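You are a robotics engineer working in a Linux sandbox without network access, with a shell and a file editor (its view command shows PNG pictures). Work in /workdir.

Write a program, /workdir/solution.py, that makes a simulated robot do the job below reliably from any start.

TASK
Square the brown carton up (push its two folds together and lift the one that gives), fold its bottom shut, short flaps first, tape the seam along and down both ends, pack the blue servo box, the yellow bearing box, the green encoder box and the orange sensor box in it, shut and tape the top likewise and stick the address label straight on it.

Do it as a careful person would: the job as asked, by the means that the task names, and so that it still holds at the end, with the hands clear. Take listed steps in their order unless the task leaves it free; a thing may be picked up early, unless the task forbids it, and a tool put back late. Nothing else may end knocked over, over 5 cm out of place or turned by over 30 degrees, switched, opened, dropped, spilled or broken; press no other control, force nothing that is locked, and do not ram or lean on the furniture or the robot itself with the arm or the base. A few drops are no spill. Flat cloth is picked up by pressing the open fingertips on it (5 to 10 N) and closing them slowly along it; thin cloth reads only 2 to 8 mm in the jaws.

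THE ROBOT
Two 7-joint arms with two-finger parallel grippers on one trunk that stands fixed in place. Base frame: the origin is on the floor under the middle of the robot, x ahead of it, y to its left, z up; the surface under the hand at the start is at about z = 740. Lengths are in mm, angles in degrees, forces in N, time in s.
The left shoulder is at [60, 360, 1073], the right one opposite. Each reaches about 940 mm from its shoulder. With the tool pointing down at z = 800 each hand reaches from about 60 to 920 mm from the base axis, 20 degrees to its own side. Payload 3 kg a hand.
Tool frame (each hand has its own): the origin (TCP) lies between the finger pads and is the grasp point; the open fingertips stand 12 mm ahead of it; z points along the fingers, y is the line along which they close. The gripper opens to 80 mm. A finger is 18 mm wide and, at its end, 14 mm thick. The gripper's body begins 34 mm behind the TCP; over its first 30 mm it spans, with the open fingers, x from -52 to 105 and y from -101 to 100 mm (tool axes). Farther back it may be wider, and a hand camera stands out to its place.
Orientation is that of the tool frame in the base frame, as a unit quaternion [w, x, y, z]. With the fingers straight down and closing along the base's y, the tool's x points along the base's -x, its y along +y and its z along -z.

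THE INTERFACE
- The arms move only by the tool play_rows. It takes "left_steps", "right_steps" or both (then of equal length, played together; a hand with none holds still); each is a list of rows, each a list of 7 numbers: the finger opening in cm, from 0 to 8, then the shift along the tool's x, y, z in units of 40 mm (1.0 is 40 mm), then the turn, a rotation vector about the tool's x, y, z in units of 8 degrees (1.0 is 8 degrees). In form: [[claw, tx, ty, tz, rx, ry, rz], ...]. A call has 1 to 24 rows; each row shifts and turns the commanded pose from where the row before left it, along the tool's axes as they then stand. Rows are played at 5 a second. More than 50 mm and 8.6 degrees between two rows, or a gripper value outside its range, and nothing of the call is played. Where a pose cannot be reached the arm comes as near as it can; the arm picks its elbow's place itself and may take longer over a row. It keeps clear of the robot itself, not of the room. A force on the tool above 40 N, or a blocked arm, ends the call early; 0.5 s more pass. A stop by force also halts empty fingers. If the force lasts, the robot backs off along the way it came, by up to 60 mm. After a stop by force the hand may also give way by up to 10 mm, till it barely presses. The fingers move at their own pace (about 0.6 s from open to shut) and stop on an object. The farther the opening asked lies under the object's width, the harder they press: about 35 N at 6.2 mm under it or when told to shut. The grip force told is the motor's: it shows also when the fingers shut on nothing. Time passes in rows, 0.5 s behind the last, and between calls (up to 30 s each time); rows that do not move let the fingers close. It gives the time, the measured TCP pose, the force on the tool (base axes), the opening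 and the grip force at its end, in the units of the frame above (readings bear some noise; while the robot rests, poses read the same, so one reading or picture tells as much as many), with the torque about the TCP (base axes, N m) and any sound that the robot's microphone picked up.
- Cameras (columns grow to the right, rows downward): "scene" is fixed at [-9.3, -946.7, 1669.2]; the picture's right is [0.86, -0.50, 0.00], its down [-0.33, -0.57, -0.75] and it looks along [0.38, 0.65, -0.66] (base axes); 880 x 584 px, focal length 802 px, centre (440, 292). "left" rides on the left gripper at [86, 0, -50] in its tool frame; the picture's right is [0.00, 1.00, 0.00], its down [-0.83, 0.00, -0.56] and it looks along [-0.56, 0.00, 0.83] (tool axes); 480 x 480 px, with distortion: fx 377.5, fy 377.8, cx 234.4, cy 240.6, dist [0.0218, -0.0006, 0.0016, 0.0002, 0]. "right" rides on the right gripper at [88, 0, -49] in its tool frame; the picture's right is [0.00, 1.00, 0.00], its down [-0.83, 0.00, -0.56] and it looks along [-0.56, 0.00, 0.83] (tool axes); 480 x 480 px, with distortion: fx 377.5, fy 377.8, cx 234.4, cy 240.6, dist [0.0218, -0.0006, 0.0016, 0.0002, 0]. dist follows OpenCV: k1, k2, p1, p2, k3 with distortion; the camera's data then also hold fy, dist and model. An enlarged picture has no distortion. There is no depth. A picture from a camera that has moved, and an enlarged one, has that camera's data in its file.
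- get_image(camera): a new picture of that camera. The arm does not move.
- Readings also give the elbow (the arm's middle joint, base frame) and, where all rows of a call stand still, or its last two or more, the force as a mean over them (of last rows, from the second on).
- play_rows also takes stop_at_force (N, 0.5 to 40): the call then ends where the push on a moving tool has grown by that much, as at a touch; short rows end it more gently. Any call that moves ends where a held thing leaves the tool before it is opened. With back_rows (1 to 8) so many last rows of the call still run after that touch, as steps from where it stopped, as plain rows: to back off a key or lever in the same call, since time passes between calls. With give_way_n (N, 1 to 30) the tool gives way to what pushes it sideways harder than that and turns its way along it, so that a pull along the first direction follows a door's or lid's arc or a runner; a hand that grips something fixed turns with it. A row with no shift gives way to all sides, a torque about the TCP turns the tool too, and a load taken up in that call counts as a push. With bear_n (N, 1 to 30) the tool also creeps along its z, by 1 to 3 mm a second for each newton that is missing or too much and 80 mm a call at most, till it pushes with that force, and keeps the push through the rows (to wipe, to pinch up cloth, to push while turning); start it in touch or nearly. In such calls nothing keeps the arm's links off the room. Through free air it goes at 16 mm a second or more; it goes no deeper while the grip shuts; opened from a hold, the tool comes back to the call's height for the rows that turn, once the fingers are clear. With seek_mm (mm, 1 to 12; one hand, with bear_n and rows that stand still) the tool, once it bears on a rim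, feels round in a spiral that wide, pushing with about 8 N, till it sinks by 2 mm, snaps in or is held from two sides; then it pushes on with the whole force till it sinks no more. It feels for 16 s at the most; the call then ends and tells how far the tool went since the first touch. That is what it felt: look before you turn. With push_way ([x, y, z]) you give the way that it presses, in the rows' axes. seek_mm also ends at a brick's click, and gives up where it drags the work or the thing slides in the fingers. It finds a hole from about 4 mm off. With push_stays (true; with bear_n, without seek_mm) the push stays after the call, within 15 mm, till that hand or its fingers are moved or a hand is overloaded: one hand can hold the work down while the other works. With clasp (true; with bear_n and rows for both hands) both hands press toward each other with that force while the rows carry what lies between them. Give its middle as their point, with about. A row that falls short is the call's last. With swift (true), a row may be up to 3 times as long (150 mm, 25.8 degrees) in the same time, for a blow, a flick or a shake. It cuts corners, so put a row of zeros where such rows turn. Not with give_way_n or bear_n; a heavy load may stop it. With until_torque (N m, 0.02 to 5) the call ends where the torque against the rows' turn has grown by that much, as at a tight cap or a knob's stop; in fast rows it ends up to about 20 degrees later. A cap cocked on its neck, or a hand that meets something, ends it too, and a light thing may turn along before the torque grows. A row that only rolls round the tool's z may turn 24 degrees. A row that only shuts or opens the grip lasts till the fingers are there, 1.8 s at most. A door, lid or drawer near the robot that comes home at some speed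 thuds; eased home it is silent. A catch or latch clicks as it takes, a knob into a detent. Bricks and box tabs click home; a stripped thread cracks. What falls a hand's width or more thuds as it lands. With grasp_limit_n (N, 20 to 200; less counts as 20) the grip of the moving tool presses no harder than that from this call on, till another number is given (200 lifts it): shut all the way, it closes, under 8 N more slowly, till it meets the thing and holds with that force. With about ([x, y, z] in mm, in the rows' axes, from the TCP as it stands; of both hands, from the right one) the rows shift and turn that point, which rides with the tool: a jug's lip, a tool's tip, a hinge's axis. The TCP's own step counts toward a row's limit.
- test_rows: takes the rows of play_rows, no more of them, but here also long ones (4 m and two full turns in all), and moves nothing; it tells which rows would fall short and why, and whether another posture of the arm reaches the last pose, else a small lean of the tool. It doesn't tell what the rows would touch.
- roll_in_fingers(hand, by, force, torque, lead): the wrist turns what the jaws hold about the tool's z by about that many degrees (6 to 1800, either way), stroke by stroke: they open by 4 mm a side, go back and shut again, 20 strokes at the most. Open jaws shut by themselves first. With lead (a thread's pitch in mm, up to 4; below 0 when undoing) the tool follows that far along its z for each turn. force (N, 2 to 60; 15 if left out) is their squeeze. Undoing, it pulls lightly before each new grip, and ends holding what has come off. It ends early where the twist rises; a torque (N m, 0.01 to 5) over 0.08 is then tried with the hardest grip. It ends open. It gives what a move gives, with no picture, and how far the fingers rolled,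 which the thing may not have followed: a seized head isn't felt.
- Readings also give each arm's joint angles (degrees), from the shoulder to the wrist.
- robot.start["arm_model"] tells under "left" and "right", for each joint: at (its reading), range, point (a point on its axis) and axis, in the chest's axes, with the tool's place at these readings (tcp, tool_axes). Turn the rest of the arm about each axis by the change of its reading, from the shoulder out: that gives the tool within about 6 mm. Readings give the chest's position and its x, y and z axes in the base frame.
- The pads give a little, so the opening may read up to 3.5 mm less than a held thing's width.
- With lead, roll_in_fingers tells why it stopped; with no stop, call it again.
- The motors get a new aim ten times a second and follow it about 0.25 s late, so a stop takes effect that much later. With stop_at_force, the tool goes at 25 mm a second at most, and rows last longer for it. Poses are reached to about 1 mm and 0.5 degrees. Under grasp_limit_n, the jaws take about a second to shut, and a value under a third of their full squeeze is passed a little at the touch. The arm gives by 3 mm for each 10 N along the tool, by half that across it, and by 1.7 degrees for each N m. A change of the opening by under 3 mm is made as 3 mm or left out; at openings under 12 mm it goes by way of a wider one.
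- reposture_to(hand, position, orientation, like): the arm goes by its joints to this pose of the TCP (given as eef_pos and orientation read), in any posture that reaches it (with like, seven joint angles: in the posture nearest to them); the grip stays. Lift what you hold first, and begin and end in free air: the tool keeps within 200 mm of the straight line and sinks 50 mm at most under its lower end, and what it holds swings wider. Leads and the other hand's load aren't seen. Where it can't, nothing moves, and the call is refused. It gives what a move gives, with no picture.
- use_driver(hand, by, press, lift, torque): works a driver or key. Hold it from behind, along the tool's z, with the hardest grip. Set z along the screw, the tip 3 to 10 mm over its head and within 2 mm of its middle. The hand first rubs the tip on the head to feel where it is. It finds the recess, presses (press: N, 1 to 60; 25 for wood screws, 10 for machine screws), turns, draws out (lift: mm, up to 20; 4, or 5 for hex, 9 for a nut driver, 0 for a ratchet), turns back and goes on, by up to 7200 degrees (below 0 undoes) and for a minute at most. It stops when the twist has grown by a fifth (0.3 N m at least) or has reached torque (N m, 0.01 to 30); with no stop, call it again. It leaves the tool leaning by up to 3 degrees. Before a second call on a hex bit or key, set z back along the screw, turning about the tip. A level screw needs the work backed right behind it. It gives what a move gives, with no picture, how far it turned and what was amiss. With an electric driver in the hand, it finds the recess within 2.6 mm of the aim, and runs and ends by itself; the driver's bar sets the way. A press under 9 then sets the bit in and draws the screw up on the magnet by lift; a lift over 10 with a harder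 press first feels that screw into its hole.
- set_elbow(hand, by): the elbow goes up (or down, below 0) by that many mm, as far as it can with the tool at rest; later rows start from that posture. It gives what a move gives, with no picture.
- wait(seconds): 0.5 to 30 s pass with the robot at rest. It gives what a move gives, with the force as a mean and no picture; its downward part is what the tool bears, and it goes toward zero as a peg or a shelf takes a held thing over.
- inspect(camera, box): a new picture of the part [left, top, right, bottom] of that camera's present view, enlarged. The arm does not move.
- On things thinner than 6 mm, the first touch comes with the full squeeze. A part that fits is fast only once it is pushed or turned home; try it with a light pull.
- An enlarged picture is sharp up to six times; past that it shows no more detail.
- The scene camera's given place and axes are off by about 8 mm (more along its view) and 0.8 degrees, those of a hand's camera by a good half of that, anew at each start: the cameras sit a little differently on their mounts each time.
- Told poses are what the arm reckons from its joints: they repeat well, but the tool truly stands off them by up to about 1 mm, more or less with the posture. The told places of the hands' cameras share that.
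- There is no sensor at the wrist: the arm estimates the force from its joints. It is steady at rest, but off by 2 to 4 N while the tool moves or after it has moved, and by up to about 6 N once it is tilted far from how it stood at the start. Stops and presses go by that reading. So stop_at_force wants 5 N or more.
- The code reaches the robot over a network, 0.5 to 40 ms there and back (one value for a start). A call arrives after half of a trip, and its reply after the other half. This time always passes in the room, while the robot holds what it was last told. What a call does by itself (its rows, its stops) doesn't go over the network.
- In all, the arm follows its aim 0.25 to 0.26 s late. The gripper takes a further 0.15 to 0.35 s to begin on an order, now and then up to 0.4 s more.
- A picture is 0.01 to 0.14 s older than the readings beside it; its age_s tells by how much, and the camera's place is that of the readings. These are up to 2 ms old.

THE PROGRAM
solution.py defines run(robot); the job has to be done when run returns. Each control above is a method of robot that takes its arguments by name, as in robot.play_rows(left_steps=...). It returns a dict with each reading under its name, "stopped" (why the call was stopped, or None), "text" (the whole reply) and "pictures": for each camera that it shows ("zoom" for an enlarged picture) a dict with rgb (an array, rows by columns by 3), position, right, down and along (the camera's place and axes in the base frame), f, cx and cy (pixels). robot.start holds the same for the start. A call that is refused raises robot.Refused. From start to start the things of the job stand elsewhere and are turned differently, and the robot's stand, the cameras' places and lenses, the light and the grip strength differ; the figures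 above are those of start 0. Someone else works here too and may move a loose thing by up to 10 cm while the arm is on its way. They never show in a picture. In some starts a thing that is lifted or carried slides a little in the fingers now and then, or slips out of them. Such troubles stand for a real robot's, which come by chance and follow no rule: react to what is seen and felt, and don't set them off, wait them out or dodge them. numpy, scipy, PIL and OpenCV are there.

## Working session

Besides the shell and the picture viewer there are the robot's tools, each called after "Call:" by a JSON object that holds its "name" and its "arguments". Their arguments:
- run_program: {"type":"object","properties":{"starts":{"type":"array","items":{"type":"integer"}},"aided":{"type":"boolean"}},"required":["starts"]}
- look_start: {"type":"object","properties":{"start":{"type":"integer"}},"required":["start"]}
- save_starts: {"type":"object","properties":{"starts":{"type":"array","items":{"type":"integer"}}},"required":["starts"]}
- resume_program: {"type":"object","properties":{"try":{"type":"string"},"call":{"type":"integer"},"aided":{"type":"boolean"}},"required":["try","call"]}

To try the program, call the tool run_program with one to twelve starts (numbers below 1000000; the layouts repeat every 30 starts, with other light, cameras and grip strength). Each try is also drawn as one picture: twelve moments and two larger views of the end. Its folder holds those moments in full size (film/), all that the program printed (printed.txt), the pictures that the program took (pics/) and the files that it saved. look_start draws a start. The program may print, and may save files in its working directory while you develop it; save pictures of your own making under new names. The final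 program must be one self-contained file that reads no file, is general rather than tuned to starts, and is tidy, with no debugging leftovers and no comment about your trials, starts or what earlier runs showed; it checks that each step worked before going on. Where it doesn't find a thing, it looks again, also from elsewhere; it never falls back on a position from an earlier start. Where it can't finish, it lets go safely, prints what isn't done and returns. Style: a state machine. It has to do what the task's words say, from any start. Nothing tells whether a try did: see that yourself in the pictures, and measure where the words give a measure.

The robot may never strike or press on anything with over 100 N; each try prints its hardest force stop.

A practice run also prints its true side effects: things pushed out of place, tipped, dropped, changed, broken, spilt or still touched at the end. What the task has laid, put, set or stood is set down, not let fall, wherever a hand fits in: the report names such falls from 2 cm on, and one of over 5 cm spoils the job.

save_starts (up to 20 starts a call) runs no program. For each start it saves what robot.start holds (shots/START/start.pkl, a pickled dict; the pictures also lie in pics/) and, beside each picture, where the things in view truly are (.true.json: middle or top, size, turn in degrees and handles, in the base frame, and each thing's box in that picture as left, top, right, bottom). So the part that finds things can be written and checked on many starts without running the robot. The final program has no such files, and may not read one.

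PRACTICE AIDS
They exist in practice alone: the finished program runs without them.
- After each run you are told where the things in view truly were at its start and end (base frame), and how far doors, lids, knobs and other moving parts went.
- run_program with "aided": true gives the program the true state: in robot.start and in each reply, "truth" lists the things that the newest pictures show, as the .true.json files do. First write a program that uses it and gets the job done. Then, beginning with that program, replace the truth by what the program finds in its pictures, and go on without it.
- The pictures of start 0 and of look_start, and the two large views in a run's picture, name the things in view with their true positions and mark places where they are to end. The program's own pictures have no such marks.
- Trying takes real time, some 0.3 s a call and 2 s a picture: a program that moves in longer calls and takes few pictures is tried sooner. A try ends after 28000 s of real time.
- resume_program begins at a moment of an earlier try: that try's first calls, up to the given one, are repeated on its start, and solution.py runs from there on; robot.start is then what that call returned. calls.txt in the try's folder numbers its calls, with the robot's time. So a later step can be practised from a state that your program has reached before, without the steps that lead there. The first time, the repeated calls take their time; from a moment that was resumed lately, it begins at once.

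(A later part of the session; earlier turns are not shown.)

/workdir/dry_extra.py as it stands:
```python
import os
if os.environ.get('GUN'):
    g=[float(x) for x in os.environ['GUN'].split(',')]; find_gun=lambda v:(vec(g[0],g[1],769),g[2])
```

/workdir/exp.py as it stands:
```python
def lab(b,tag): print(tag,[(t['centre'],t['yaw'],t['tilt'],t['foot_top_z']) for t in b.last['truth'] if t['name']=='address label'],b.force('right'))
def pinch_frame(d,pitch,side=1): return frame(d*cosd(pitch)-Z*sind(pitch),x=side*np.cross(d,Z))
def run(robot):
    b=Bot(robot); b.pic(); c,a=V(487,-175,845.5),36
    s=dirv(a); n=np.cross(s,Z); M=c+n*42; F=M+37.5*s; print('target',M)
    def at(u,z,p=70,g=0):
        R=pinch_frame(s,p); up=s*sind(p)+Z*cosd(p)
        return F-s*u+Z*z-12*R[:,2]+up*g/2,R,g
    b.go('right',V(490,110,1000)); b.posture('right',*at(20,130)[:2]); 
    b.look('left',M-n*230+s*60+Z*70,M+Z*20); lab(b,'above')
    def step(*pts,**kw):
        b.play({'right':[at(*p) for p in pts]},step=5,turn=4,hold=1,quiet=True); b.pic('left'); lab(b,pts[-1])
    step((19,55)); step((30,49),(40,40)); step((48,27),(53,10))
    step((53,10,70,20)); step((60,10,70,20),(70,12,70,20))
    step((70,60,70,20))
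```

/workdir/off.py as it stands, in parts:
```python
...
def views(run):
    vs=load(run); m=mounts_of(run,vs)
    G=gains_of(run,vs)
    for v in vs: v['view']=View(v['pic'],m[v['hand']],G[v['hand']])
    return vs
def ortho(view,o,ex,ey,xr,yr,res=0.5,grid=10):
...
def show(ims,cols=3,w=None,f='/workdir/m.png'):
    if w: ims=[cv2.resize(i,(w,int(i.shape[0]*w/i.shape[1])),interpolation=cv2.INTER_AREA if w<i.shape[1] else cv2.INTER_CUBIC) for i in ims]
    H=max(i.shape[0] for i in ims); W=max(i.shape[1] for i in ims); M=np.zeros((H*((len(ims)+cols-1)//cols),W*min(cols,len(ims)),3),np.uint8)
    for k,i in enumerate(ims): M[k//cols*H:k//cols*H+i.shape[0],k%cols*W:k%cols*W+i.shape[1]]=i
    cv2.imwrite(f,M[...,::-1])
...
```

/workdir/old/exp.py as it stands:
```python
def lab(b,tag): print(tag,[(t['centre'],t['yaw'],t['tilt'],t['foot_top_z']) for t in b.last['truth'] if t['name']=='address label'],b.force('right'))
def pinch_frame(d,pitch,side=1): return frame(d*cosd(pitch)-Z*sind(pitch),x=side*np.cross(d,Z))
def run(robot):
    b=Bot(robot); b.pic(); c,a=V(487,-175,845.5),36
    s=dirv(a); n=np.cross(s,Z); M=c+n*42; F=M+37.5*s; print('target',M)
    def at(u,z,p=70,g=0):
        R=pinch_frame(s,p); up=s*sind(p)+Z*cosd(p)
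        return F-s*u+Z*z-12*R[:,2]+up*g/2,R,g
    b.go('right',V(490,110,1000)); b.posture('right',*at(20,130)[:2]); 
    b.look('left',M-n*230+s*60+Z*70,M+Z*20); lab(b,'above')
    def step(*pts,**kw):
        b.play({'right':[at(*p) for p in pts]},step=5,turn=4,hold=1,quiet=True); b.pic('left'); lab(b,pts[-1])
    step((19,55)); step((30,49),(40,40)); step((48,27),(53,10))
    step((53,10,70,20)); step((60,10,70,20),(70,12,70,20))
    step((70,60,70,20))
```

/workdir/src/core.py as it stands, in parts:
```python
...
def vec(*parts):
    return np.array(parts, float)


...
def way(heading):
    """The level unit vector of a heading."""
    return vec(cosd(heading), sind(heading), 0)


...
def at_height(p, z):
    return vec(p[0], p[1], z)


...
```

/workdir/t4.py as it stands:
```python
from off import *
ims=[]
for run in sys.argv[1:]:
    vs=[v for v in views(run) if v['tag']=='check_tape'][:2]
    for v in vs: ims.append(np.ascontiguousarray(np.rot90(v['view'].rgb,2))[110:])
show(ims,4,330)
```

```bash
cd /workdir && ls cal; for s in 1 12; do echo "#### $s"; awk '/^== #[0-9]+ take_gun/{c++} c==1' runs/060_start$s/log.txt | cut -c1-190 | head -70; done
```

```text
gstart1.pkl
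gstart10.pkl
gstart4.pkl
gstart5.pkl
gstart6.pkl
gstart7.pkl
gstart8.pkl
gstart9.pkl
start1.pkl
start10.pkl
start16.pkl
start2.pkl
start3.pkl
start4.pkl
start5.pkl
start6.pkl
start7.pkl
start8.pkl
start9.pkl
#### 1
== #17 take_gun t=252 call 115 cpu 32
257.5 aim_camera:766 Sr [ 402 -545 1070] e [-0.1  0.1  0.4] F [ 0.1 -0.3  1. ] op 79.9 q [-27, -20, 1, 138, -6, 75, -24]
258.4 aim_camera:767 r [ 402 -545 1070] e [0.1 0.2 0.4] F [ 0.6 -0.4  1. ] op 79.9 q [-27, -20, 1, 138, -6, 75, -24]
  GUN v25 [ 338.9 -534.5  769. ] h3.0 tilt 0 0.85 | true (array([ 338. , -534.1,  769. ]), 3.0, 0)
260.5 take_gun:1067 Sr [ 391 -532  989] e [ 0.6 -0.3  0.5] F [-1.4  0.8  0.4] op 79.9 q [-58, -32, 32, 161, 33, 43, -56]
262.1 take_gun:1068 r [ 391 -532  819] e [0.3 0.3 0. ] F [-1.  -0.4  0.6] op 79.9 q [-57, 7, 33, 164, 28, 1, -56]
  CLOSE v26 [ 338.9 -534.5  769. ] h3.0 tilt 0 -> [ 339.7 -534.1  769. ] h3.5 tilt 0
263.6 take_gun:1070 r [ 391 -532  809] e [-0.1 -0.4 -0.3] F [-1.7  1.7  1.8] op 41.9 q [-55, 10, 31, 163, 27, -1, -55]
265.7 take_gun:1071 r [ 391 -532  769] e [-0.3  0.1  0.7] F [-0.8 -0.7  0.8] op 41.9 q [-52, 20, 27, 161, 25, -9, -56]
267.5 take_gun:1073 Gr [ 391 -532  769] e [-0.5 -0.1  0.5] F [-3.3  0.9  6.8] op 22.0 gf 23.8 q [-52, 20, 27, 161, 26, -9, -56]
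270.5 take_gun:1076 r [ 508 -526  919] e [-0.1  0.1 -0.3] F [ 2.9 -0.7 -6.4] op 21.9 q [-3, 30, -13, 102, -9, 96, -17]
273.0 take_gun:1077 r [ 508 -526 1119] e [ 0.6  0.2 -0. ] F [ 4.5 -1.5 -3.5] op 21.9 q [-2, 18, -14, 89, -13, 121, -22]
== #18 tape t=273 call 128 cpu 33
275.5 tape:1104 r [ 650 -217 1214] e [ 0.4 -0.7  0.1] F [ 3.8  4.2 -6.5] op 21.9 q [3, 31, -14, 75, 74, 125, 54]
277.7 tape:1105 Sr [ 650 -217 1214] e [ 0.5 -0.1  0.2] F [ 3.3  3.2 -5.7] op 21.9 q [-32, 34, 37, 76, 53, 110, 61]
281.6 tape:1107 Sl [ 350 -177 1086] e [-0.5  0.1  0. ] F [-0.2  0.4  0.3] op 80.0 q [69, 10, -5, 103, -8, 67, 98]
282.9 tape:1108 l [ 381 -228 1001] e [ 0.6 -0.3  0.1] F [-0.7  0.2 -1.6] op 56.0 q [67, 25, -5, 94, -7, 61, 98]
285.4 tape:1109 l [ 381 -228  930] e [ 0.4 -0.6  6.7] F [-0.4  0.3 12. ] op 55.0 q [67, 29, -4, 98, -7, 53, 98]
287.2 tape:1110 r [ 580 -107 1124] e [0.3 0.1 0.1] F [ 3.3  2.4 -3.8] op 21.9 q [-28, 25, 39, 102, 58, 95, 48]
288.9 roll:1101 r [ 575 -110 1054] e [-0.1  0.3 -0.3] F [ 2.6  3.4 -5.6] op 21.9 q [-26, 29, 37, 105, 55, 91, 42]
  ?? heard rip
290.2 roll:1101 r [ 561 -119 1054] e [1.5 0.6 0.4] F [ 7.1  5.3 -5.4] op 22.1 q [-28, 27, 37, 109, 56, 91, 39]
292.6 roll:1101 r [ 561 -119 1099] e [1.2 0.3 0.5] F [ 7.1  5.2 -5.9] op 22.2 q [-29, 23, 38, 108, 58, 95, 42]
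  ?? heard rip
295.9 roll:1101 r [ 509 -150 1110] e [0.1 0.2 1.6] F [2.5 2.3 1.9] op 22.0 q [-35, 10, 38, 120, 62, 100, 25]
297.0 tape:1115 l [ 381 -228  960] e [-0.2  0.7 -0.3] F [ 0.   1.4 -3. ] op 56.0 q [67, 28, -4, 97, -7, 56, 98]
300.4 tape:1117 l [ 428 -127  954] e [ 0.1  0.5 -0. ] F [-1.5  1.8 -1.7] op 40.0 q [42, 13, 12, 134, 9, 1, -15]
302.1 tape:1118 l [ 428 -127  931] e [ 0.3 -0.6  7.5] F [-2.4  3.2 10.1] op 39.9 q [41, 15, 13, 134, 9, -2, -15]
  ?? heard rip, rip
305.4 roll:1101 r [ 426 -201 1102] e [0.3 0.7 1.6] F [ 3.5  3.7 -0.6] op 22.0 q [-40, -5, 33, 136, 63, 109, 8]
307.3 tape:1120 Sr [ 426 -201 1102] e [-0.4 -0.7  1.4] F [3.  5.1 0.9] op 22.0 q [-4, -4, -2, 136, 61, 107, 9]
  ?? heard rip, rip, rip
312.1 roll:1101 r [ 298 -279 1094] e [-0.1  0.1  1.5] F [ 3.2  2.6 -0.1] op 22.0 q [-12, -22, -10, 154, 47, 114, -3]
  ?? heard rip
315.4 roll:1101 r [ 254 -306 1056] e [-0.5 -1.   0.3] F [ 0.1  3.3 -5.4] op 22.0 q [-14, -22, -17, 161, 39, 112, -23]
317.1 roll:1101 r [ 253 -306 1033] e [-0.9 -1.1 -0.1] F [ 0.5  2.1 -5. ] op 22.8 q [-14, -18, -17, 162, 38, 110, -29]
319.4 roll:1101 r [ 254 -305  987] e [-1.1 -0.8  0.1] F [-0.7  2.7 -4.8] op 23.2 q [-12, -9, -17, 162, 38, 104, -37]
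321.0 roll:1101 r [ 256 -304 1010] e [-0.8 -0.4  0.5] F [ 3.5  1.9 -6.1] op 23.1 q [-13, -14, -16, 161, 38, 106, -25]
321.9 tape:1126 l [ 428 -127  956] e [-0.3  0.1 -0.3] F [-1.5  1.7 -3.7] op 40.0 q [42, 13, 12, 134, 9, 1, -14]
324.2 tape:1127 l [ 396  -75 1074] e [ 0.4  0.1 -0.8] F [-2.   0.8  0. ] op 40.0 q [45, 3, 7, 114, -1, 68, -6]
332.4 roll:1101 r [ 326 -262 1184] e [-0.4  0.1  0.5] F [ 3.   2.8 -5.9] op 22.0 q [-11, -24, -6, 143, 52, 122, 36]
== #19 return_gun t=332 call 152 cpu 33
  ?? heard snap
336.5 return_gun:1082 r [ 508 -526  939] e [-0.4 -0.5  1. ] F [ 2.5  0.7 -4.4] op 21.9 q [-9, 27, -6, 102, -12, 99, -15]
337.6 return_gun:1083 r [ 508 -526  920] e [ 0.2 -0.5  0.3] F [ 3.1  0.6 -3.5] op 21.9 q [-9, 29, -6, 102, -12, 97, -15]
341.0 return_gun:1084 r [ 391 -532  770] e [-1.2 -0.7  0.1] F [-1.5  2.  -4.3] op 22.0 q [-51, 20, 25, 162, 20, -9, -52]
342.1 return_gun:1085 Gr [ 391 -532  770] e [ 0.  -1.2  0.4] F [-1.8  0.9 -0.7] op 42.0 gf 0.1 q [-51, 20, 24, 162, 20, -9, -52]
345.0 return_gun:1087 r [ 430 -530 1040] e [ 0.2 -0.9 -1.2] F [ 0.5  1.5 -1.4] op 42.0 q [-14, -11, -7, 134, -9, 76, -20]
== #20 survey t=345 call 157 cpu 33
346.7 aim_camera:766 Sl [ 413   16 1196] e [-0.1  0.2 -0.5] F [-1.6 -0.7 -2.1] op 40.0 q [41, -20, 0, 125, 10, 62, -38]
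349.8 aim_camera:767 l [ 413   16 1196] e [ 0.   0.2 -0.5] F [-1.6 -0.7 -2.3] op 80.0 q [41, -20, 0, 125, 10, 62, -38]
352.8 aim_camera:766 Sr [ 507 -375 1196] e [-0.1 -0.2 -0.7] F [-0.8  2.5 -1.2] op 42.0 q [-5, -17, -3, 119, 13, 84, -113]
354.9 aim_camera:767 r [ 507 -375 1196] e [ 0.2 -0.2 -0.7] F [-0.5  2.5 -1.8] op 80.0 q [-5, -17, -3, 119, 14, 84, -113]
  CARTON v28 seen bottom up 460.4 -179.9 h31.5 s90 [90, 89, 90, 90] 0.59 | true bottom up 459.5 -180.0 h31.3 s90 [90, 90, 90, 90] | 4s
== #21 check_tape t=355 call 161 cpu 37
360.8 aim_camera:766 Sl [ 559  -63 1125] e [-0.1 -0.3 -0.2] F [-0.8  0.9 -0.8] op 80.0 q [40, 15, -2, 91, 9, 70, -72]
361.8 aim_camera:767 l [ 559  -63 1125] e [0.1 0.1 0.1] F [-0.6  1.2 -0.9] op 80.0 q [40, 15, -2, 91, 9, 70, -72]
  TAPE v29 ###############....##
  TAPE v29 ########
363.7 aim_camera:766 Sr [ 362 -297 1125] e [ 0.1 -0.3 -0.3] F [-1.5  0.9 -0.6] op 80.0 q [10, -49, -2, 154, 6, 72, -66]
364.7 aim_camera:767 r [ 362 -297 1125] e [ 0.3 -0.2 -0.2] F [-1.3  1.1 -0.5] op 80.0 q [10, -49, -2, 154, 6, 72, -66]
  TAPE v30 #####################
  TAPE v30 ###.....
  PRINT check_tape: the tape falls short
#### 12
== #17 take_gun t=251 call 115 cpu 34
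255.6 aim_camera:766 Sr [ 402 -545 1070] e [-0.2  0.2 -0.2] F [0.9 0.1 0. ] op 79.9 q [-27, -20, 1, 138, -6, 75, -23]
256.5 aim_camera:767 r [ 402 -545 1070] e [-0.1  0.1 -0.1] F [ 0.9  0.  -0.2] op 79.9 q [-27, -20, 1, 138, -6, 75, -24]
  GUN v25 [ 360.8 -536.3  769. ] h0.4 tilt 0 0.85 | true (array([ 358. , -536.5,  769. ]), 0.0, 0)
258.6 take_gun:1067 Sr [ 413 -536  989] e [-0.   0.1  0.5] F [ 0.4  0.7 -1.3] op 79.9 q [-60, -28, 34, 158, 31, 41, -51]
260.2 take_gun:1068 r [ 413 -536  819] e [ 0.3 -0.1  0.1] F [ 0.7 -1.9 -0.5] op 79.9 q [-56, 10, 29, 162, 7, 1, -36]
  CLOSE v26 [ 360.8 -536.3  769. ] h0.4 tilt 0 -> [ 365.2 -537.7  769. ] h0.5 tilt 0
261.6 take_gun:1070 r [ 413 -536  809] e [-0.2 -0.1  0.1] F [ 0.4 -1.1 -0.6] op 42.0 q [-53, 12, 25, 161, 5, -1, -35]
263.7 take_gun:1071 r [ 413 -536  769] e [-0.4 -0.1  0.2] F [ 0.4  0.3 -0.9] op 42.0 q [-44, 21, 16, 159, 4, -8, -35]
265.3 take_gun:1073 Gr [ 413 -536  769] e [-0.8 -0.  -0.2] F [-1.4  2.1  3.4] op 21.8 gf 25.0 q [-45, 21, 16, 159, 4, -8, -35]
268.2 take_gun:1076 r [ 530 -535  919] e [-0.5 -0.2  0.1] F [ 1.4  0.2 -3.9] op 21.8 q [-16, 33, 0, 95, -12, 100, -12]
270.7 take_gun:1077 r [ 530 -535 1119] e [ 0.1 -0.1 -0.6] F [ 1.1  1.2 -3.3] op 21.8 q [-14, 23, 0, 81, -14, 124, -18]
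== #18 tape t=271 call 128 cpu 35
273.0 tape:1104 r [ 649 -215 1214] e [ 0.7 -0.7 -0.4] F [ 2.   4.3 -4.3] op 21.8 q [-8, 30, 2, 76, 68, 120, 56]
274.8 tape:1105 Sr [ 649 -215 1214] e [-0.1  0.3 -0. ] F [ 0.5  5.3 -4.2] op 21.8 q [-32, 34, 37, 78, 54, 110, 60]
278.7 tape:1107 Sl [ 350 -174 1086] e [ 0.5 -0.   0.3] F [ 0.  -0.4  1.2] op 79.9 q [67, 10, -4, 103, -8, 68, 98]
279.8 tape:1108 l [ 381 -225 1001] e [0.  0.3 0.1] F [-0.4  0.2  0.6] op 56.0 q [66, 25, -3, 95, -7, 61, 98]
282.3 tape:1109 l [ 381 -225  930] e [ 0.6 -1.3  7.1] F [ 0.9  0.1 12.6] op 55.0 q [66, 29, -3, 98, -8, 54, 99]
284.0 tape:1110 r [ 580 -105 1124] e [ 0.2 -0.5  0.2] F [ 1.6  5.  -3.7] op 21.8 q [-28, 24, 39, 103, 58, 95, 48]
285.7 roll:1101 r [ 575 -108 1054] e [-0.2  0.7 -0.2] F [ 0.8  3.7 -4. ] op 21.8 q [-26, 29, 37, 106, 56, 90, 41]
  ?? heard rip
287.0 roll:1101 r [ 560 -117 1054] e [0.9 0.7 0.1] F [ 6.9  7.3 -3.5] op 22.1 q [-28, 26, 37, 109, 56, 91, 39]
  ?? heard rip
289.3 roll:1101 r [ 560 -117 1099] e [1.4 0.2 0.5] F [ 5.7  7.1 -5.1] op 22.1 q [-29, 22, 38, 108, 58, 94, 42]
292.6 roll:1101 r [ 508 -148 1110] e [0.4 0.1 0.1] F [ 1.5  5.  -2.5] op 22.0 q [-35, 10, 38, 120, 63, 99, 26]
  ?? heard rip
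293.7 tape:1115 l [ 381 -225  960] e [ 0.2  0.6 -0.2] F [ 0.4 -0.5 -2.6] op 56.0 q [66, 27, -3, 97, -8, 56, 99]
297.0 tape:1117 l [ 427 -125  954] e [ 0.3  1.3 -0. ] F [-1.6 -1.1  0.6] op 40.0 q [41, 13, 13, 135, 11, 1, -17]
298.7 tape:1118 l [ 427 -125  931] e [ 1.  -0.8  8.2] F [-1.6 -0.9 14. ] op 40.0 q [41, 15, 14, 135, 11, -2, -17]
  ?? heard rip
302.0 roll:1101 r [ 425 -198 1102] e [-0.5 -0.2 -0. ] F [ 1.3  5.2 -2.5] op 21.8 q [-39, -5, 33, 136, 63, 109, 8]
303.9 tape:1120 Sr [ 425 -198 1102] e [-0.4 -0.1 -0.3] F [ 0.7  4.9 -2.7] op 21.8 q [-4, -4, -1, 136, 62, 106, 9]
  ?? heard rip, snap
308.6 roll:1101 r [ 297 -276 1094] e [-0.2 -0.6  0.2] F [1.9 3.9 0.3] op 21.8 q [-12, -22, -10, 155, 47, 113, -2]
  ?? heard rip, rip
311.9 roll:1101 r [ 253 -303 1056] e [-0.9 -0.7  0.3] F [-0.7  4.  -2.5] op 21.8 q [-14, -22, -16, 162, 39, 112, -22]
  ?? heard rip
313.6 roll:1101 r [ 252 -303 1033] e [-0.9 -0.7 -0.3] F [-2.6  2.5 -4.1] op 22.7 q [-14, -18, -17, 162, 38, 109, -29]
  ?? heard rip
315.9 roll:1101 r [ 253 -303  987] e [-0.7 -1.5 -0.1] F [-1.7  3.5 -3. ] op 23.1 q [-12, -9, -17, 162, 39, 104, -37]
317.4 roll:1101 r [ 255 -302 1010] e [-0.5 -0.5 -0.3] F [ 0.6  5.5 -4.5] op 23.1 q [-13, -14, -16, 162, 38, 106, -25]
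318.3 tape:1126 l [ 427 -125  956] e [ 0.6  0.3 -0.5] F [-0.4  0.4 -2.2] op 40.0 q [41, 13, 13, 135, 11, 1, -16]
319.9 tape:1127 l [ 396  -73 1074] e [0.4 0.7 0.8] F [ 0.8 -2.8 -0.8] op 40.0 q [45, 2, 8, 114, -1, 68, -6]
327.9 roll:1101 r [ 325 -259 1184] e [-0.4  0.3 -0.2] F [ 1.4  4.9 -4.5] op 22.0 q [-11, -24, -6, 144, 52, 121, 36]
== #19 return_gun t=328 call 152 cpu 35
332.2 return_gun:1082 r [ 530 -535  939] e [ 0.1 -0.3  0.2] F [ 0.4  1.5 -3.3] op 21.8 q [-10, 32, -6, 95, -10, 102, -14]
333.4 return_gun:1083 r [ 530 -535  920] e [-0.2 -0.9 -0.2] F [ 0.8  1.7 -3.9] op 21.8 q [-11, 33, -6, 95, -10, 100, -14]
336.6 return_gun:1084 r [ 413 -536  770] e [-0.5 -1.1 -0.4] F [ 0.2 -0.1 -4.7] op 22.0 q [-45, 21, 19, 158, 17, -7, -45]
337.8 return_gun:1085 Gr [ 413 -536  770] e [-0.6 -1.  -0.4] F [-0.4 -0.3 -0.4] op 42.0 gf 0.0 q [-45, 21, 20, 158, 17, -8, -45]
339.9 return_gun:1087 r [ 452 -536 1040] e [-0.9 -0.3  0.1] F [ 0.4  1.5 -1.3] op 42.0 q [-10, -8, -11, 130, -9, 76, -17]
== #20 survey t=340 call 157 cpu 35
341.3 aim_camera:766 Sl [ 412   18 1196] e [-0.1 -0.1 -0.3] F [-1.4 -1.9 -0.9] op 40.0 q [41, -20, 0, 126, 10, 62, -39]
343.4 aim_camera:767 l [ 412   18 1196] e [ 0.  -0.2 -0.4] F [-1.4 -1.6 -0.9] op 79.9 q [41, -20, 0, 126, 10, 62, -39]
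346.4 aim_camera:766 Sr [ 507 -373 1196] e [-0.   0.3  0. ] F [ 1.3  1.4 -1.8] op 42.0 q [-4, -18, -4, 119, 13, 84, -113]
348.5 aim_camera:767 r [ 507 -373 1196] e [0.1 0.4 0.1] F [ 1.2  1.2 -1.9] op 79.9 q [-4, -18, -4, 119, 14, 84, -113]
  CARTON v28 seen bottom up 459.0 -177.8 h31.4 s90 [90, 89, 90, 90] 0.59 | true bottom up 459.0 -179.0 h31.1 s90 [90, 90, 90, 90] | 2s
== #21 check_tape t=348 call 161 cpu 37
352.3 aim_camera:766 Sl [ 557  -61 1125] e [ 0.3  0.3 -1. ] F [-0.5 -2.5  0.1] op 79.9 q [39, 15, -2, 92, 9, 70, -72]
353.2 aim_camera:767 l [ 557  -61 1125] e [0.2 0.  0. ] F [-0.9 -2.2  0.1] op 79.9 q [40, 15, -2, 92, 9, 70, -72]
  TAPE v29 #..........#####...##
  TAPE v29 ########
355.1 aim_camera:766 Sr [ 361 -294 1125] e [-0.5 -0.   0.4] F [-0.6  0.4  0. ] op 79.9 q [11, -50, -2, 154, 6, 72, -66]
356.0 aim_camera:767 r [ 361 -294 1125] e [-0.2 -0.1  0.4] F [-0.4  0.5 -0.1] op 79.9 q [11, -50, -2, 154, 6, 72, -66]
  TAPE v30 #..........##########
  TAPE v30 ########
  PRINT check_tape: the tape falls short
```

```bash
cd /workdir && python3 t4.py 060_start1 060_start2 060_start12 060_start18 060_start19 060_start0
```

```text
(no output)
```

View /workdir/m.png

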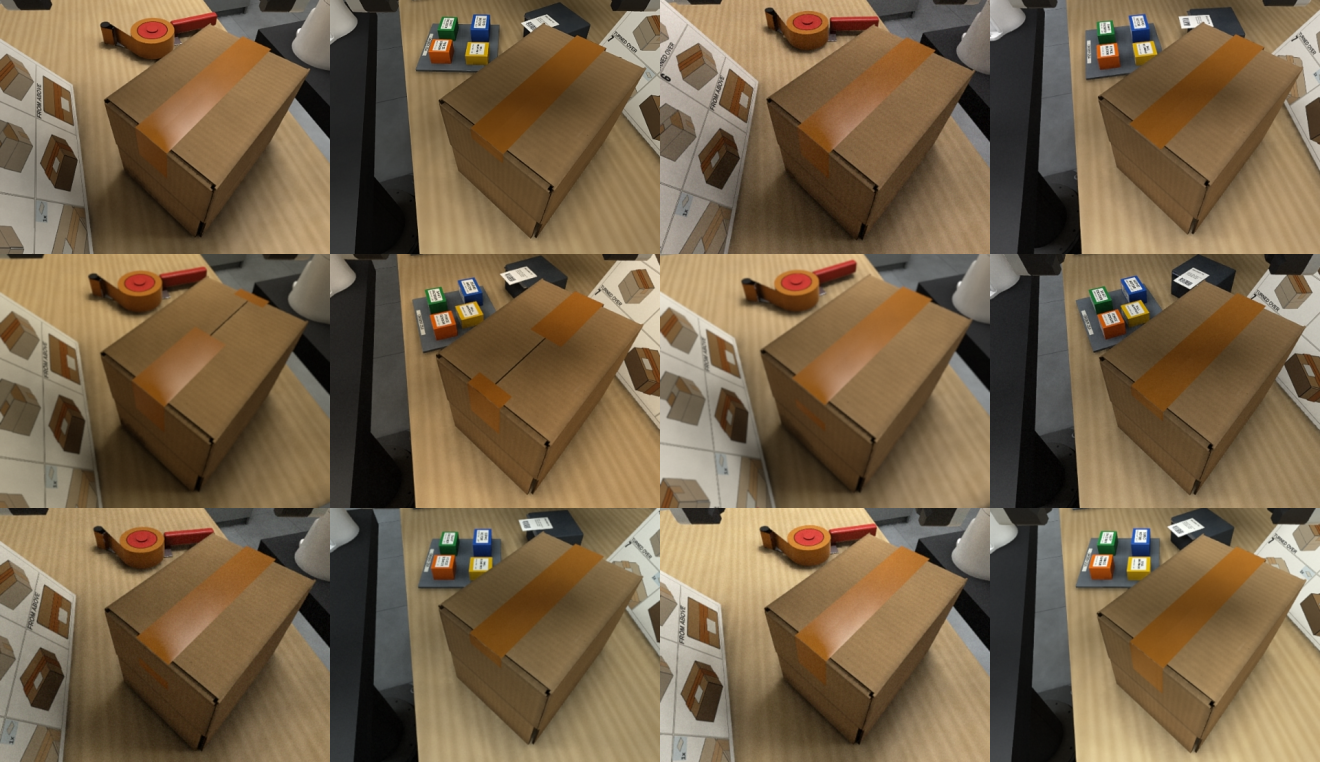

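```bash
cd /workdir && cat dryrun.py && wc -l dry.py dry_extra.py && cat dry.py | head -120
```

```text
import dry,sys,traceback,builtins
from dry import *
PAR['lim']=.005
np.set_printoptions(precision=0,suppress=True,linewidth=200)
exec(open('src/core.py').read()+open('src/sight.py').read()+open('src/job.py').read())
LEAF=[(733,-203,-94),(737,-201,-96),(721,-183,-98),(725,-206,-74),(743,-173,-73),(732,-191,-84),(735,-181,-80),(720,-189,-85),(756,-238,-101)]
def seg(a,b,n,r): return [np.r_[a+(b-a)*t,r] for t in np.linspace(0,1,n)]
def body(h,q,op):
    p,R,P,A=fk(h,q); T=lambda *v:p+R@vec(*v)
    arm=seg(P[1],P[3],5,62)+seg(P[3]-50*A[3],P[3]+50*A[3],2,60)+seg(P[3],P[5],7,55)+seg(P[5]-55*A[5],P[5]+55*A[5],3,52)+seg(T(0,0,-150),T(0,0,-245),3,48)
    hand=[x for z in(-54,-88) for x in seg(T(0,-80,z),T(0,80,z),7,21)]+seg(T(100,-8,-55),T(100,8,-55),2,19)+seg(T(-36,0,-72),T(-36,0,-82),2,17)
    fing=[x for s in(-1,1) for x in seg(T(0,s*(op/2+7),3),T(0,s*(op/2+12),-30),3,9)]
    return np.array(arm),np.array(hand),np.array(fing)
def gun(h,q):
    if h!='right' or not(STATE[0]=='tape' and robot.op[h]<25): return np.zeros((0,4))
    p,R=fk(h,q)[:2]; T=lambda *g:p+R@GUN_GRIP[1].T@(vec(*g)-vec(5.5,0,0)-GUN_GRIP[0])
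    return np.array(seg(T(-50,0,0),T(60,0,0),5,14)+[np.r_[T(130+37*cosd(a),26+37*sind(a),z),18] for a in range(0,360,45) for z in(-10,10)]+seg(T(235,-34,-13),T(235,-34,13),2,13))
def shoulder(h,q):
    G=gun(h,q)
    if not len(G): return 999
    p,R,P,A=fk(h,q); S=np.array(seg(P[1]-70*A[1],P[1]+70*A[1],7,60)+seg(P[1]-Z*250,P[1],6,62)+seg(P[1],P[3],5,62))
    return (np.linalg.norm(G[:,None,:3]-S[None,:,:3],axis=2)-G[:,None,3]-S[None,:,3]).min()
def boxd(S,c,R,half):
    d=np.abs((S[:,:3]-c)@R)-half; return (np.linalg.norm(np.maximum(d,0),axis=1)+np.minimum(d.max(1),0)-S[:,3]).min()
def leaf(S):
    out=[]
    for x,y,yaw in LEAF:
        u=way(yaw); w=np.cross(Z,u); e=Z*cosd(30)+w*sind(30); out.append(boxd(S,vec(x,y,740)-102*w+e*153,np.column_stack([u,e,np.cross(u,e)]),vec(210,153,1)))
    return min(out)
def cartond(S,c):
    if c.stance=='lying': return boxd(S,c.centre,rot(Z,c.heading),vec(110+80*abs(cosd(c.shear)),131,c.centre[2]-740))
    if c.stance=='on end': return boxd(S,c.centre+way(c.heading)*39,rot(Z,c.heading),vec(92,84,114))
    up=51+81*max(cosd(f) for f in c.flaps); lo=c.centre[2]-740
    return boxd(S,c.centre+Z*(up-lo)/2,rot(Z,c.heading),vec(114,84,(up+lo)/2))
robot=Dry(int(sys.argv[2]) if len(sys.argv)>2 else 1); job=Job(robot); ONLY=sys.argv[1].split(',') if len(sys.argv)>1 and sys.argv[1] else None
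STATE=['']
def report(hs,what,carton):
    tr=robot.trace[:]; robot.trace.clear()
    if ONLY and STATE[0] not in ONLY or not tr: return
    who=[f for f in traceback.extract_stack()[:-2] if f.name not in('go','both','shift','play','<lambda>','glide')][-1]
    for h in hs:
        o=[k for k in HANDS if k!=h][0]; m={}
        for t in tr[::2]+tr[-1:]:
            a,b,f=body(h,t[h],robot.op[h]); S=np.r_[a,b,f,gun(h,t[h])]; O=np.concatenate(body(o,t[o],robot.op[o])); AB=np.r_[a[5:],b]
            v=dict(butt=shoulder(h,t[h]),lim=np.minimum(t[h]-LO,HI-t[h]).min(),arms=(np.linalg.norm(S[:,None,:3]-O[None,:,:3],axis=2)-S[:,None,3]-O[None,:,3]).min(),leaf=leaf(S),gun=boxd(AB,vec(470,-515,769),np.eye(3),vec(150,75,29)),board=boxd(AB,vec(385,135,765),np.eye(3),vec(105,120,25)),feed=boxd(AB,vec(595,120,778),np.eye(3),vec(95,100,38)),table=(AB[:,2]-AB[:,3]).min()-740,carton=cartond(S,carton))
            for k in v: m[k]=min(m.get(k,1e9),v[k])
        e=np.linalg.norm(fk(h,robot.q[h])[0]-job.arms.aim[h][0]); q=robot.q[h]
        lim=dict(butt=60,lim=10,arms=60,leaf=20,gun=15,board=15,feed=15,table=15,carton=25)
        bad=' '.join('%s=%d'%(k,m[k]) for k in m if m[k]<lim[k] and (k!='carton' or what=='S' or who.name in('aim_camera',)))+(' ERR %.0f'%e if e>2 else '')+(' DRIFT' if abs(q[2])>62 else '')
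        if bad or ONLY: builtins.print('  %s:%d'%(who.name,who.lineno),what+h[0],job.arms.aim[h][0],'q',np.round(q).astype(int).tolist(),bad)
_p,_s=Arms.play,Arms.settle
def play(s,paths,*a,**k): r=_p(s,paths,*a,**k); report(paths,'',job.carton); return r
def settle(s,h,*a,**k): _s(s,h,*a,**k); report([h],'S',job.carton)
Arms.play,Arms.settle=play,settle
Job.view=lambda s,h:None
_step=Job.step
def step(s,st):
    if st!='survey': builtins.print('==',st,'t=%d'%robot.t)
    STATE[0]=st; SEEN.add(st); return _step(s,st)
Job.step=step
import os
ENV=lambda k,d:[float(x) for x in os.environ.get(k,d).split(',')]
mount_errors=lambda v:({h:np.zeros(6) for h in HANDS},999)
colour_gains=lambda v:1
Outlines=lambda v:None
CARTON=ENV('CARTON','400,-190,-110'); job.carton=job.last_seen=Carton('lying',*CARTON,2)
find_carton=lambda v,g:g[0]
G=ENV('GUN','440,-535,5')
find_gun=lambda v:replace(gun_model(),centre=vec(G[0],G[1],769)-88*way(G[2])-17.5*way(G[2]+90),axes=rot(Z,G[2]))
SL=dict(blue=(-45,47),green=(-45,-37),orange=(49,-37),yellow=(49,48)); B=ENV('BOARD','385,135,-92')
BOXES={n:replace(box_model(n),centre=vec(B[0],B[1],749+BOX_SIZES[n][2]/2)+way(B[2])*SL[n][0]+way(B[2]+90)*SL[n][1],axes=rot(Z,B[2])) for n in SL}
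find_box=lambda v,n:BOXES[n]
L=ENV('LABEL','555,110,0')
SEEN=set()
find_label=lambda v,z,r:Solid(vec(L[0],L[1],z[2]),rot(Z,L[2] if z[2]==FEEDER_TOP else job.carton.heading),vec(75,50,.1),[]) if z[2]==FEEDER_TOP or 'stick_label' in SEEN else None
best_solid=lambda o,seeds,*a,**k:seeds[0]
taped_places=lambda v,c,p:np.ones(len(p),bool)
_grip=Arms.grip
def grip(s,h,op,**k):
    robot.held={'take_gun':21,'pick_box':WIDTH[0]}.get(STATE[0],0)*(op==0)
    return _grip(s,h,op,**k)
Arms.grip=grip
WIDTH=[0]; _grips=Job.grips
def grips(s,b):
    g=_grips(s,b); WIDTH[0]=g[0][2]; builtins.print('   grip',[n for n in b if b[n] is g[0][0]],'side %.0f width %.0f'%g[0][1:]); return g
Job.grips=grips
_down=Job.set_box_down
def set_down(s,pose):
    _down(s,pose); n=[n for n in BOXES if tuple(BOX_SIZES[n])==tuple(s.box[0].size)][0]; BOXES[n]=replace(BOXES[n],centre=pose[0]-Z*(BOX_SIZES[n][2]/2-BOX_DEPTH))
Job.set_box_down=set_down
if __name__=='__main__':
    if os.environ.get('FROM'):
        exec(os.environ['FROM'])
    else: job.run()
    print('t=%d'%robot.t)
  64 dry.py
   3 dry_extra.py
  67 total
# offline stand-in for the robot: kinematics only
import kin, pickle, sys, numpy as np
from scipy.spatial.transform import Rotation as Rot
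from kin import fk,LO,HI
PAR=dict(w=np.ones(7),scale=300,lim=0.0,pull=0.0,damp=1e-4,ref=None)
def step_ik(h,p,R,q):
    for k in range(12):
        p1,R1,P,A=fk(h,q); e=np.r_[(p-p1)/PAR['scale'],Rot.from_matrix(R@R1.T).as_rotvec()]
        if k and np.linalg.norm(e)<1e-4: break
        J=np.r_[np.cross(A,p1-P).T/PAR['scale'],A.T]; W=np.diag(1/PAR['w'])
        Ji=W@J.T@np.linalg.inv(J@W@J.T+PAR['damp']*np.eye(6)); dq=Ji@e
        if k==0:
            g=-((q-(LO+HI)/2)/((HI-LO)/2))**PAR.get('pow',1)*PAR['lim']-np.radians(q-(PAR['ref'] if PAR['ref'] is not None else kin.HOME[h]))*PAR['pull']
            dq+=(np.eye(7)-Ji@J)@g
        dq*=min(1,.3/np.abs(dq).max()); q=np.clip(q+np.degrees(dq),LO,HI)
    return q
def near_ik(h,p,R,like):
    best=None; rng=np.random.default_rng(0); like=np.array(like,float)
    for t in range(6):
        q=np.clip(like+(t>0)*rng.normal(0,1,7)*[20,20,20,10,80,30,60],LO+2,HI-2)
        for k in range(150):
            p1,R1,P,A=fk(h,q); e=np.r_[(p-p1)/300,Rot.from_matrix(R@R1.T).as_rotvec()]
            J=np.r_[np.cross(A,p1-P).T/300,A.T]; Ji=J.T@np.linalg.inv(J@J.T+1e-4*np.eye(6))
            dq=Ji@e+(k<140)*(np.eye(7)-Ji@J)@np.radians(like-q)*.2; dq*=min(1,.3/np.abs(dq).max()); q=np.clip(q+np.degrees(dq),LO,HI)
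            if np.abs(dq).max()<1e-4: break
        if np.linalg.norm(e)<5e-3 and (best is None or np.linalg.norm(q-like)<np.linalg.norm(best-like)-.5): best=q
        if t==0 and best is not None and np.linalg.norm(best-like)<60: break
    return best
class Dry:
    class Refused(Exception): pass
    def __init__(s,start=1):
        st=pickle.load(open(f'/workdir/shots/{start}/start.pkl','rb')); s.q={h:np.array(st[h+'_joint angles'],float) for h in('left','right')}
        s.cmd={h:fk(h,s.q[h])[:2] for h in s.q}; s.t=0; s.held=0; s.op={h:80 for h in s.q}; s.trace=[]; s.start=s.reply(); s.start['arm_model']=st['arm_model']; s.start['chest position']=st['chest position']
    def reply(s):
        r=dict(clock=s.t,stopped=None)
        for h in s.q:
            p,R=fk(h,s.q[h])[:2]; x,y,z,w=Rot.from_matrix(R).as_quat()
            r.update({h+'_eef_pos':p,h+'_orientation':[w,x,y,z],h+'_wrist_force':[0,0,0],h+'_wrist_torque':[0,0,0],h+'_opening':s.op[h],h+'_joint angles':s.q[h].copy()})
        return r
    def note(s): s.trace.append({h:s.q[h].copy() for h in s.q})
    def play_rows(s,**k):
        rows={h:k[h+'_steps'] for h in s.q if h+'_steps' in k}
        for i in range(len(next(iter(rows.values())))):
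            for h in rows:
                r=np.array(rows[h][i]); p,R=s.cmd[h]; s.op[h]=r[0]*10 or s.held
                for f in (.5,1):
                    p2,R2=p+R@r[1:4]*40*f,R@Rot.from_rotvec(np.radians(r[4:]*8*f)).as_matrix(); s.q[h]=step_ik(h,p2,R2,s.q[h])
                s.cmd[h]=(p2,R2)
            s.t+=.2; s.note()
        s.t+=.5; return s.reply()
    def reposture_to(s,hand,position,orientation,like):
        w,x,y,z=orientation; p,R=np.array(position),Rot.from_quat([x,y,z,w]).as_matrix(); q=near_ik(hand,p,R,like)
        if q is None: raise s.Refused('no posture')
        q0=s.q[hand]; n=int(np.abs(q-q0).max()/8)+1
        for i in range(1,n+1): s.q[hand]=q0+(q-q0)*i/n; s.note()
        s.cmd[hand]=(p,R); s.t+=1+n*.15; return s.reply()
    def wait(s,seconds): s.t+=seconds; return s.reply()
    def set_elbow(s,hand,by):
        for k in range(200):
            q=s.q[hand]; p,R,P,A=fk(hand,q); J=np.r_[np.cross(A,p-P).T/300,A.T]; n=np.linalg.svd(J)[2][-1]
            c=max((step_ik(hand,*s.cmd[hand],q+n*d) for d in(-1,1)),key=lambda q:fk(hand,q)[2][3][2])
            if fk(hand,c)[2][3][2]<P[3][2]+.02: break
            s.q[hand]=c; s.note()
        return s.reply()
```

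```bash
cd /workdir && for d in runs/060*; do echo $d $(grep -m1 'take_gun.* Gr' $d/log.txt | grep -o 'gf [0-9.]*') $(grep -m1 GUN $d/log.txt | cut -c1-140); done; cat src/exp.py
```

```text
runs/060_start0 gf 35.4 GUN v23 [ 345.9 -529.7 769. ] h-2.5 tilt 0 0.85 | true (array([ 346.4, -529.4, 769. ]), -2.0, 0)
runs/060_start1 gf 23.8 GUN v25 [ 338.9 -534.5 769. ] h3.0 tilt 0 0.85 | true (array([ 338. , -534.1, 769. ]), 3.0, 0)
runs/060_start11 gf 40.3 GUN v23 [ 371.2 -505.6 769. ] h-5.0 tilt 0 0.77 | true (array([ 372.7, -506.2, 769. ]), -6.0, 0)
runs/060_start12 gf 25.0 GUN v25 [ 360.8 -536.3 769. ] h0.4 tilt 0 0.85 | true (array([ 358. , -536.5, 769. ]), 0.0, 0)
runs/060_start13 gf 40.2 GUN v23 [ 337.7 -551.6 769. ] h-0.1 tilt 0 0.83 | true (array([ 337.7, -552. , 769. ]), -1.0, 0)
runs/060_start14
runs/060_start15 gf 26.0 GUN v23 [ 370.6 -521.5 769. ] h-13.0 tilt 0 0.80 | true (array([ 371.3, -522.3, 769. ]), -13.0, 0)
runs/060_start17 GUN v23 [ 356.4 -586.1 769. ] h16.9 tilt 0 0.77 | true (array([ 355. , -586.5, 769. ]), 17.0, 0)
runs/060_start18 gf 22.3 GUN v27 [ 381.2 -565.5 769. ] h12.7 tilt 0 0.80 | true (array([ 380.2, -566.8, 769. ]), 13.0, 0)
runs/060_start19 gf 20.6 GUN v23 [ 363.9 -521.5 769. ] h-6.8 tilt 0 0.83 | true (array([ 362.5, -522.6, 769. ]), -7.0, 0)
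runs/060_start2 gf 22.6 GUN v23 [ 344.5 -544.3 769. ] h-13.1 tilt 0 0.84 | true (array([ 345.3, -545.3, 769. ]), -13.0, 0)
runs/060_start3 gf 30.1 GUN v23 [ 372.1 -560.2 769. ] h9.7 tilt 0 0.83 | true (array([ 370.8, -558.1, 769. ]), 9.0, 0)
def experiment(job):
    global GUN_GRIP
    a=job.arms; job.park('left')
    for gx,pitch,dz in ((58,10,0),(48,10,0),(40,0,0),(40,10,-4)):
        GUN_GRIP=(vec(gx,0,dz),tilted(-X,-pitch))
        gun=find_gun(job.look("right", vec(360, -530, 1120), vec(430, -530, 770), 0))
        a.settle("right", job.at_gun(*gun, 220), [-45, 0, 35, 150, 60, 40, -70])
        a.go("right", (*job.at_gun(*gun, 45), 42))
        a.go("right", job.at_gun(*gun), step=15); T0=a.torque('right'); F0=a.force('right')
        a.grip("right", 0); log('  grip force',a.reply['right_gripper_force'])
        for up,step in ((20,8),(100,30)):
            a.shift("right", Z * up, step=step,rest=2)
            v=job.view("right"); t=v.T.get('red tape gun'); log('  RES',gx,pitch,dz,up,'F',a.force('right')-F0,'T',(a.torque('right')-T0)*100,t and (t['tilt'],t['centre'],t['handles']))
        p,r=job.at_gun(*gun)
        a.go('right',(p+Z*40,r)); a.go('right',(p+Z*.5,r),step=8,rest=1); a.grip('right',42); a.shift('right',Z*200)
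```

```bash
cd /workdir && cat > t6.py <<'E'
from off import *
ims=[]
for run in ('060_start0','060_start13'):
    vs=views(run); v=[v for v in vs if v['tag']=='take_gun'][0]; t=v['T']['red tape gun']; c=vec(*t['centre'])-88*way(t['yaw'])-17.5*way(t['yaw']+90)
    for z in (745,793):
        ims.append(ortho(v['view'],at_height(c,z),way(t['yaw']),way(t['yaw']+90),(-80,270),(-70,100),0.55,10))
show(ims,2)
E
python3 t6.py
```

```text
(no output)
```

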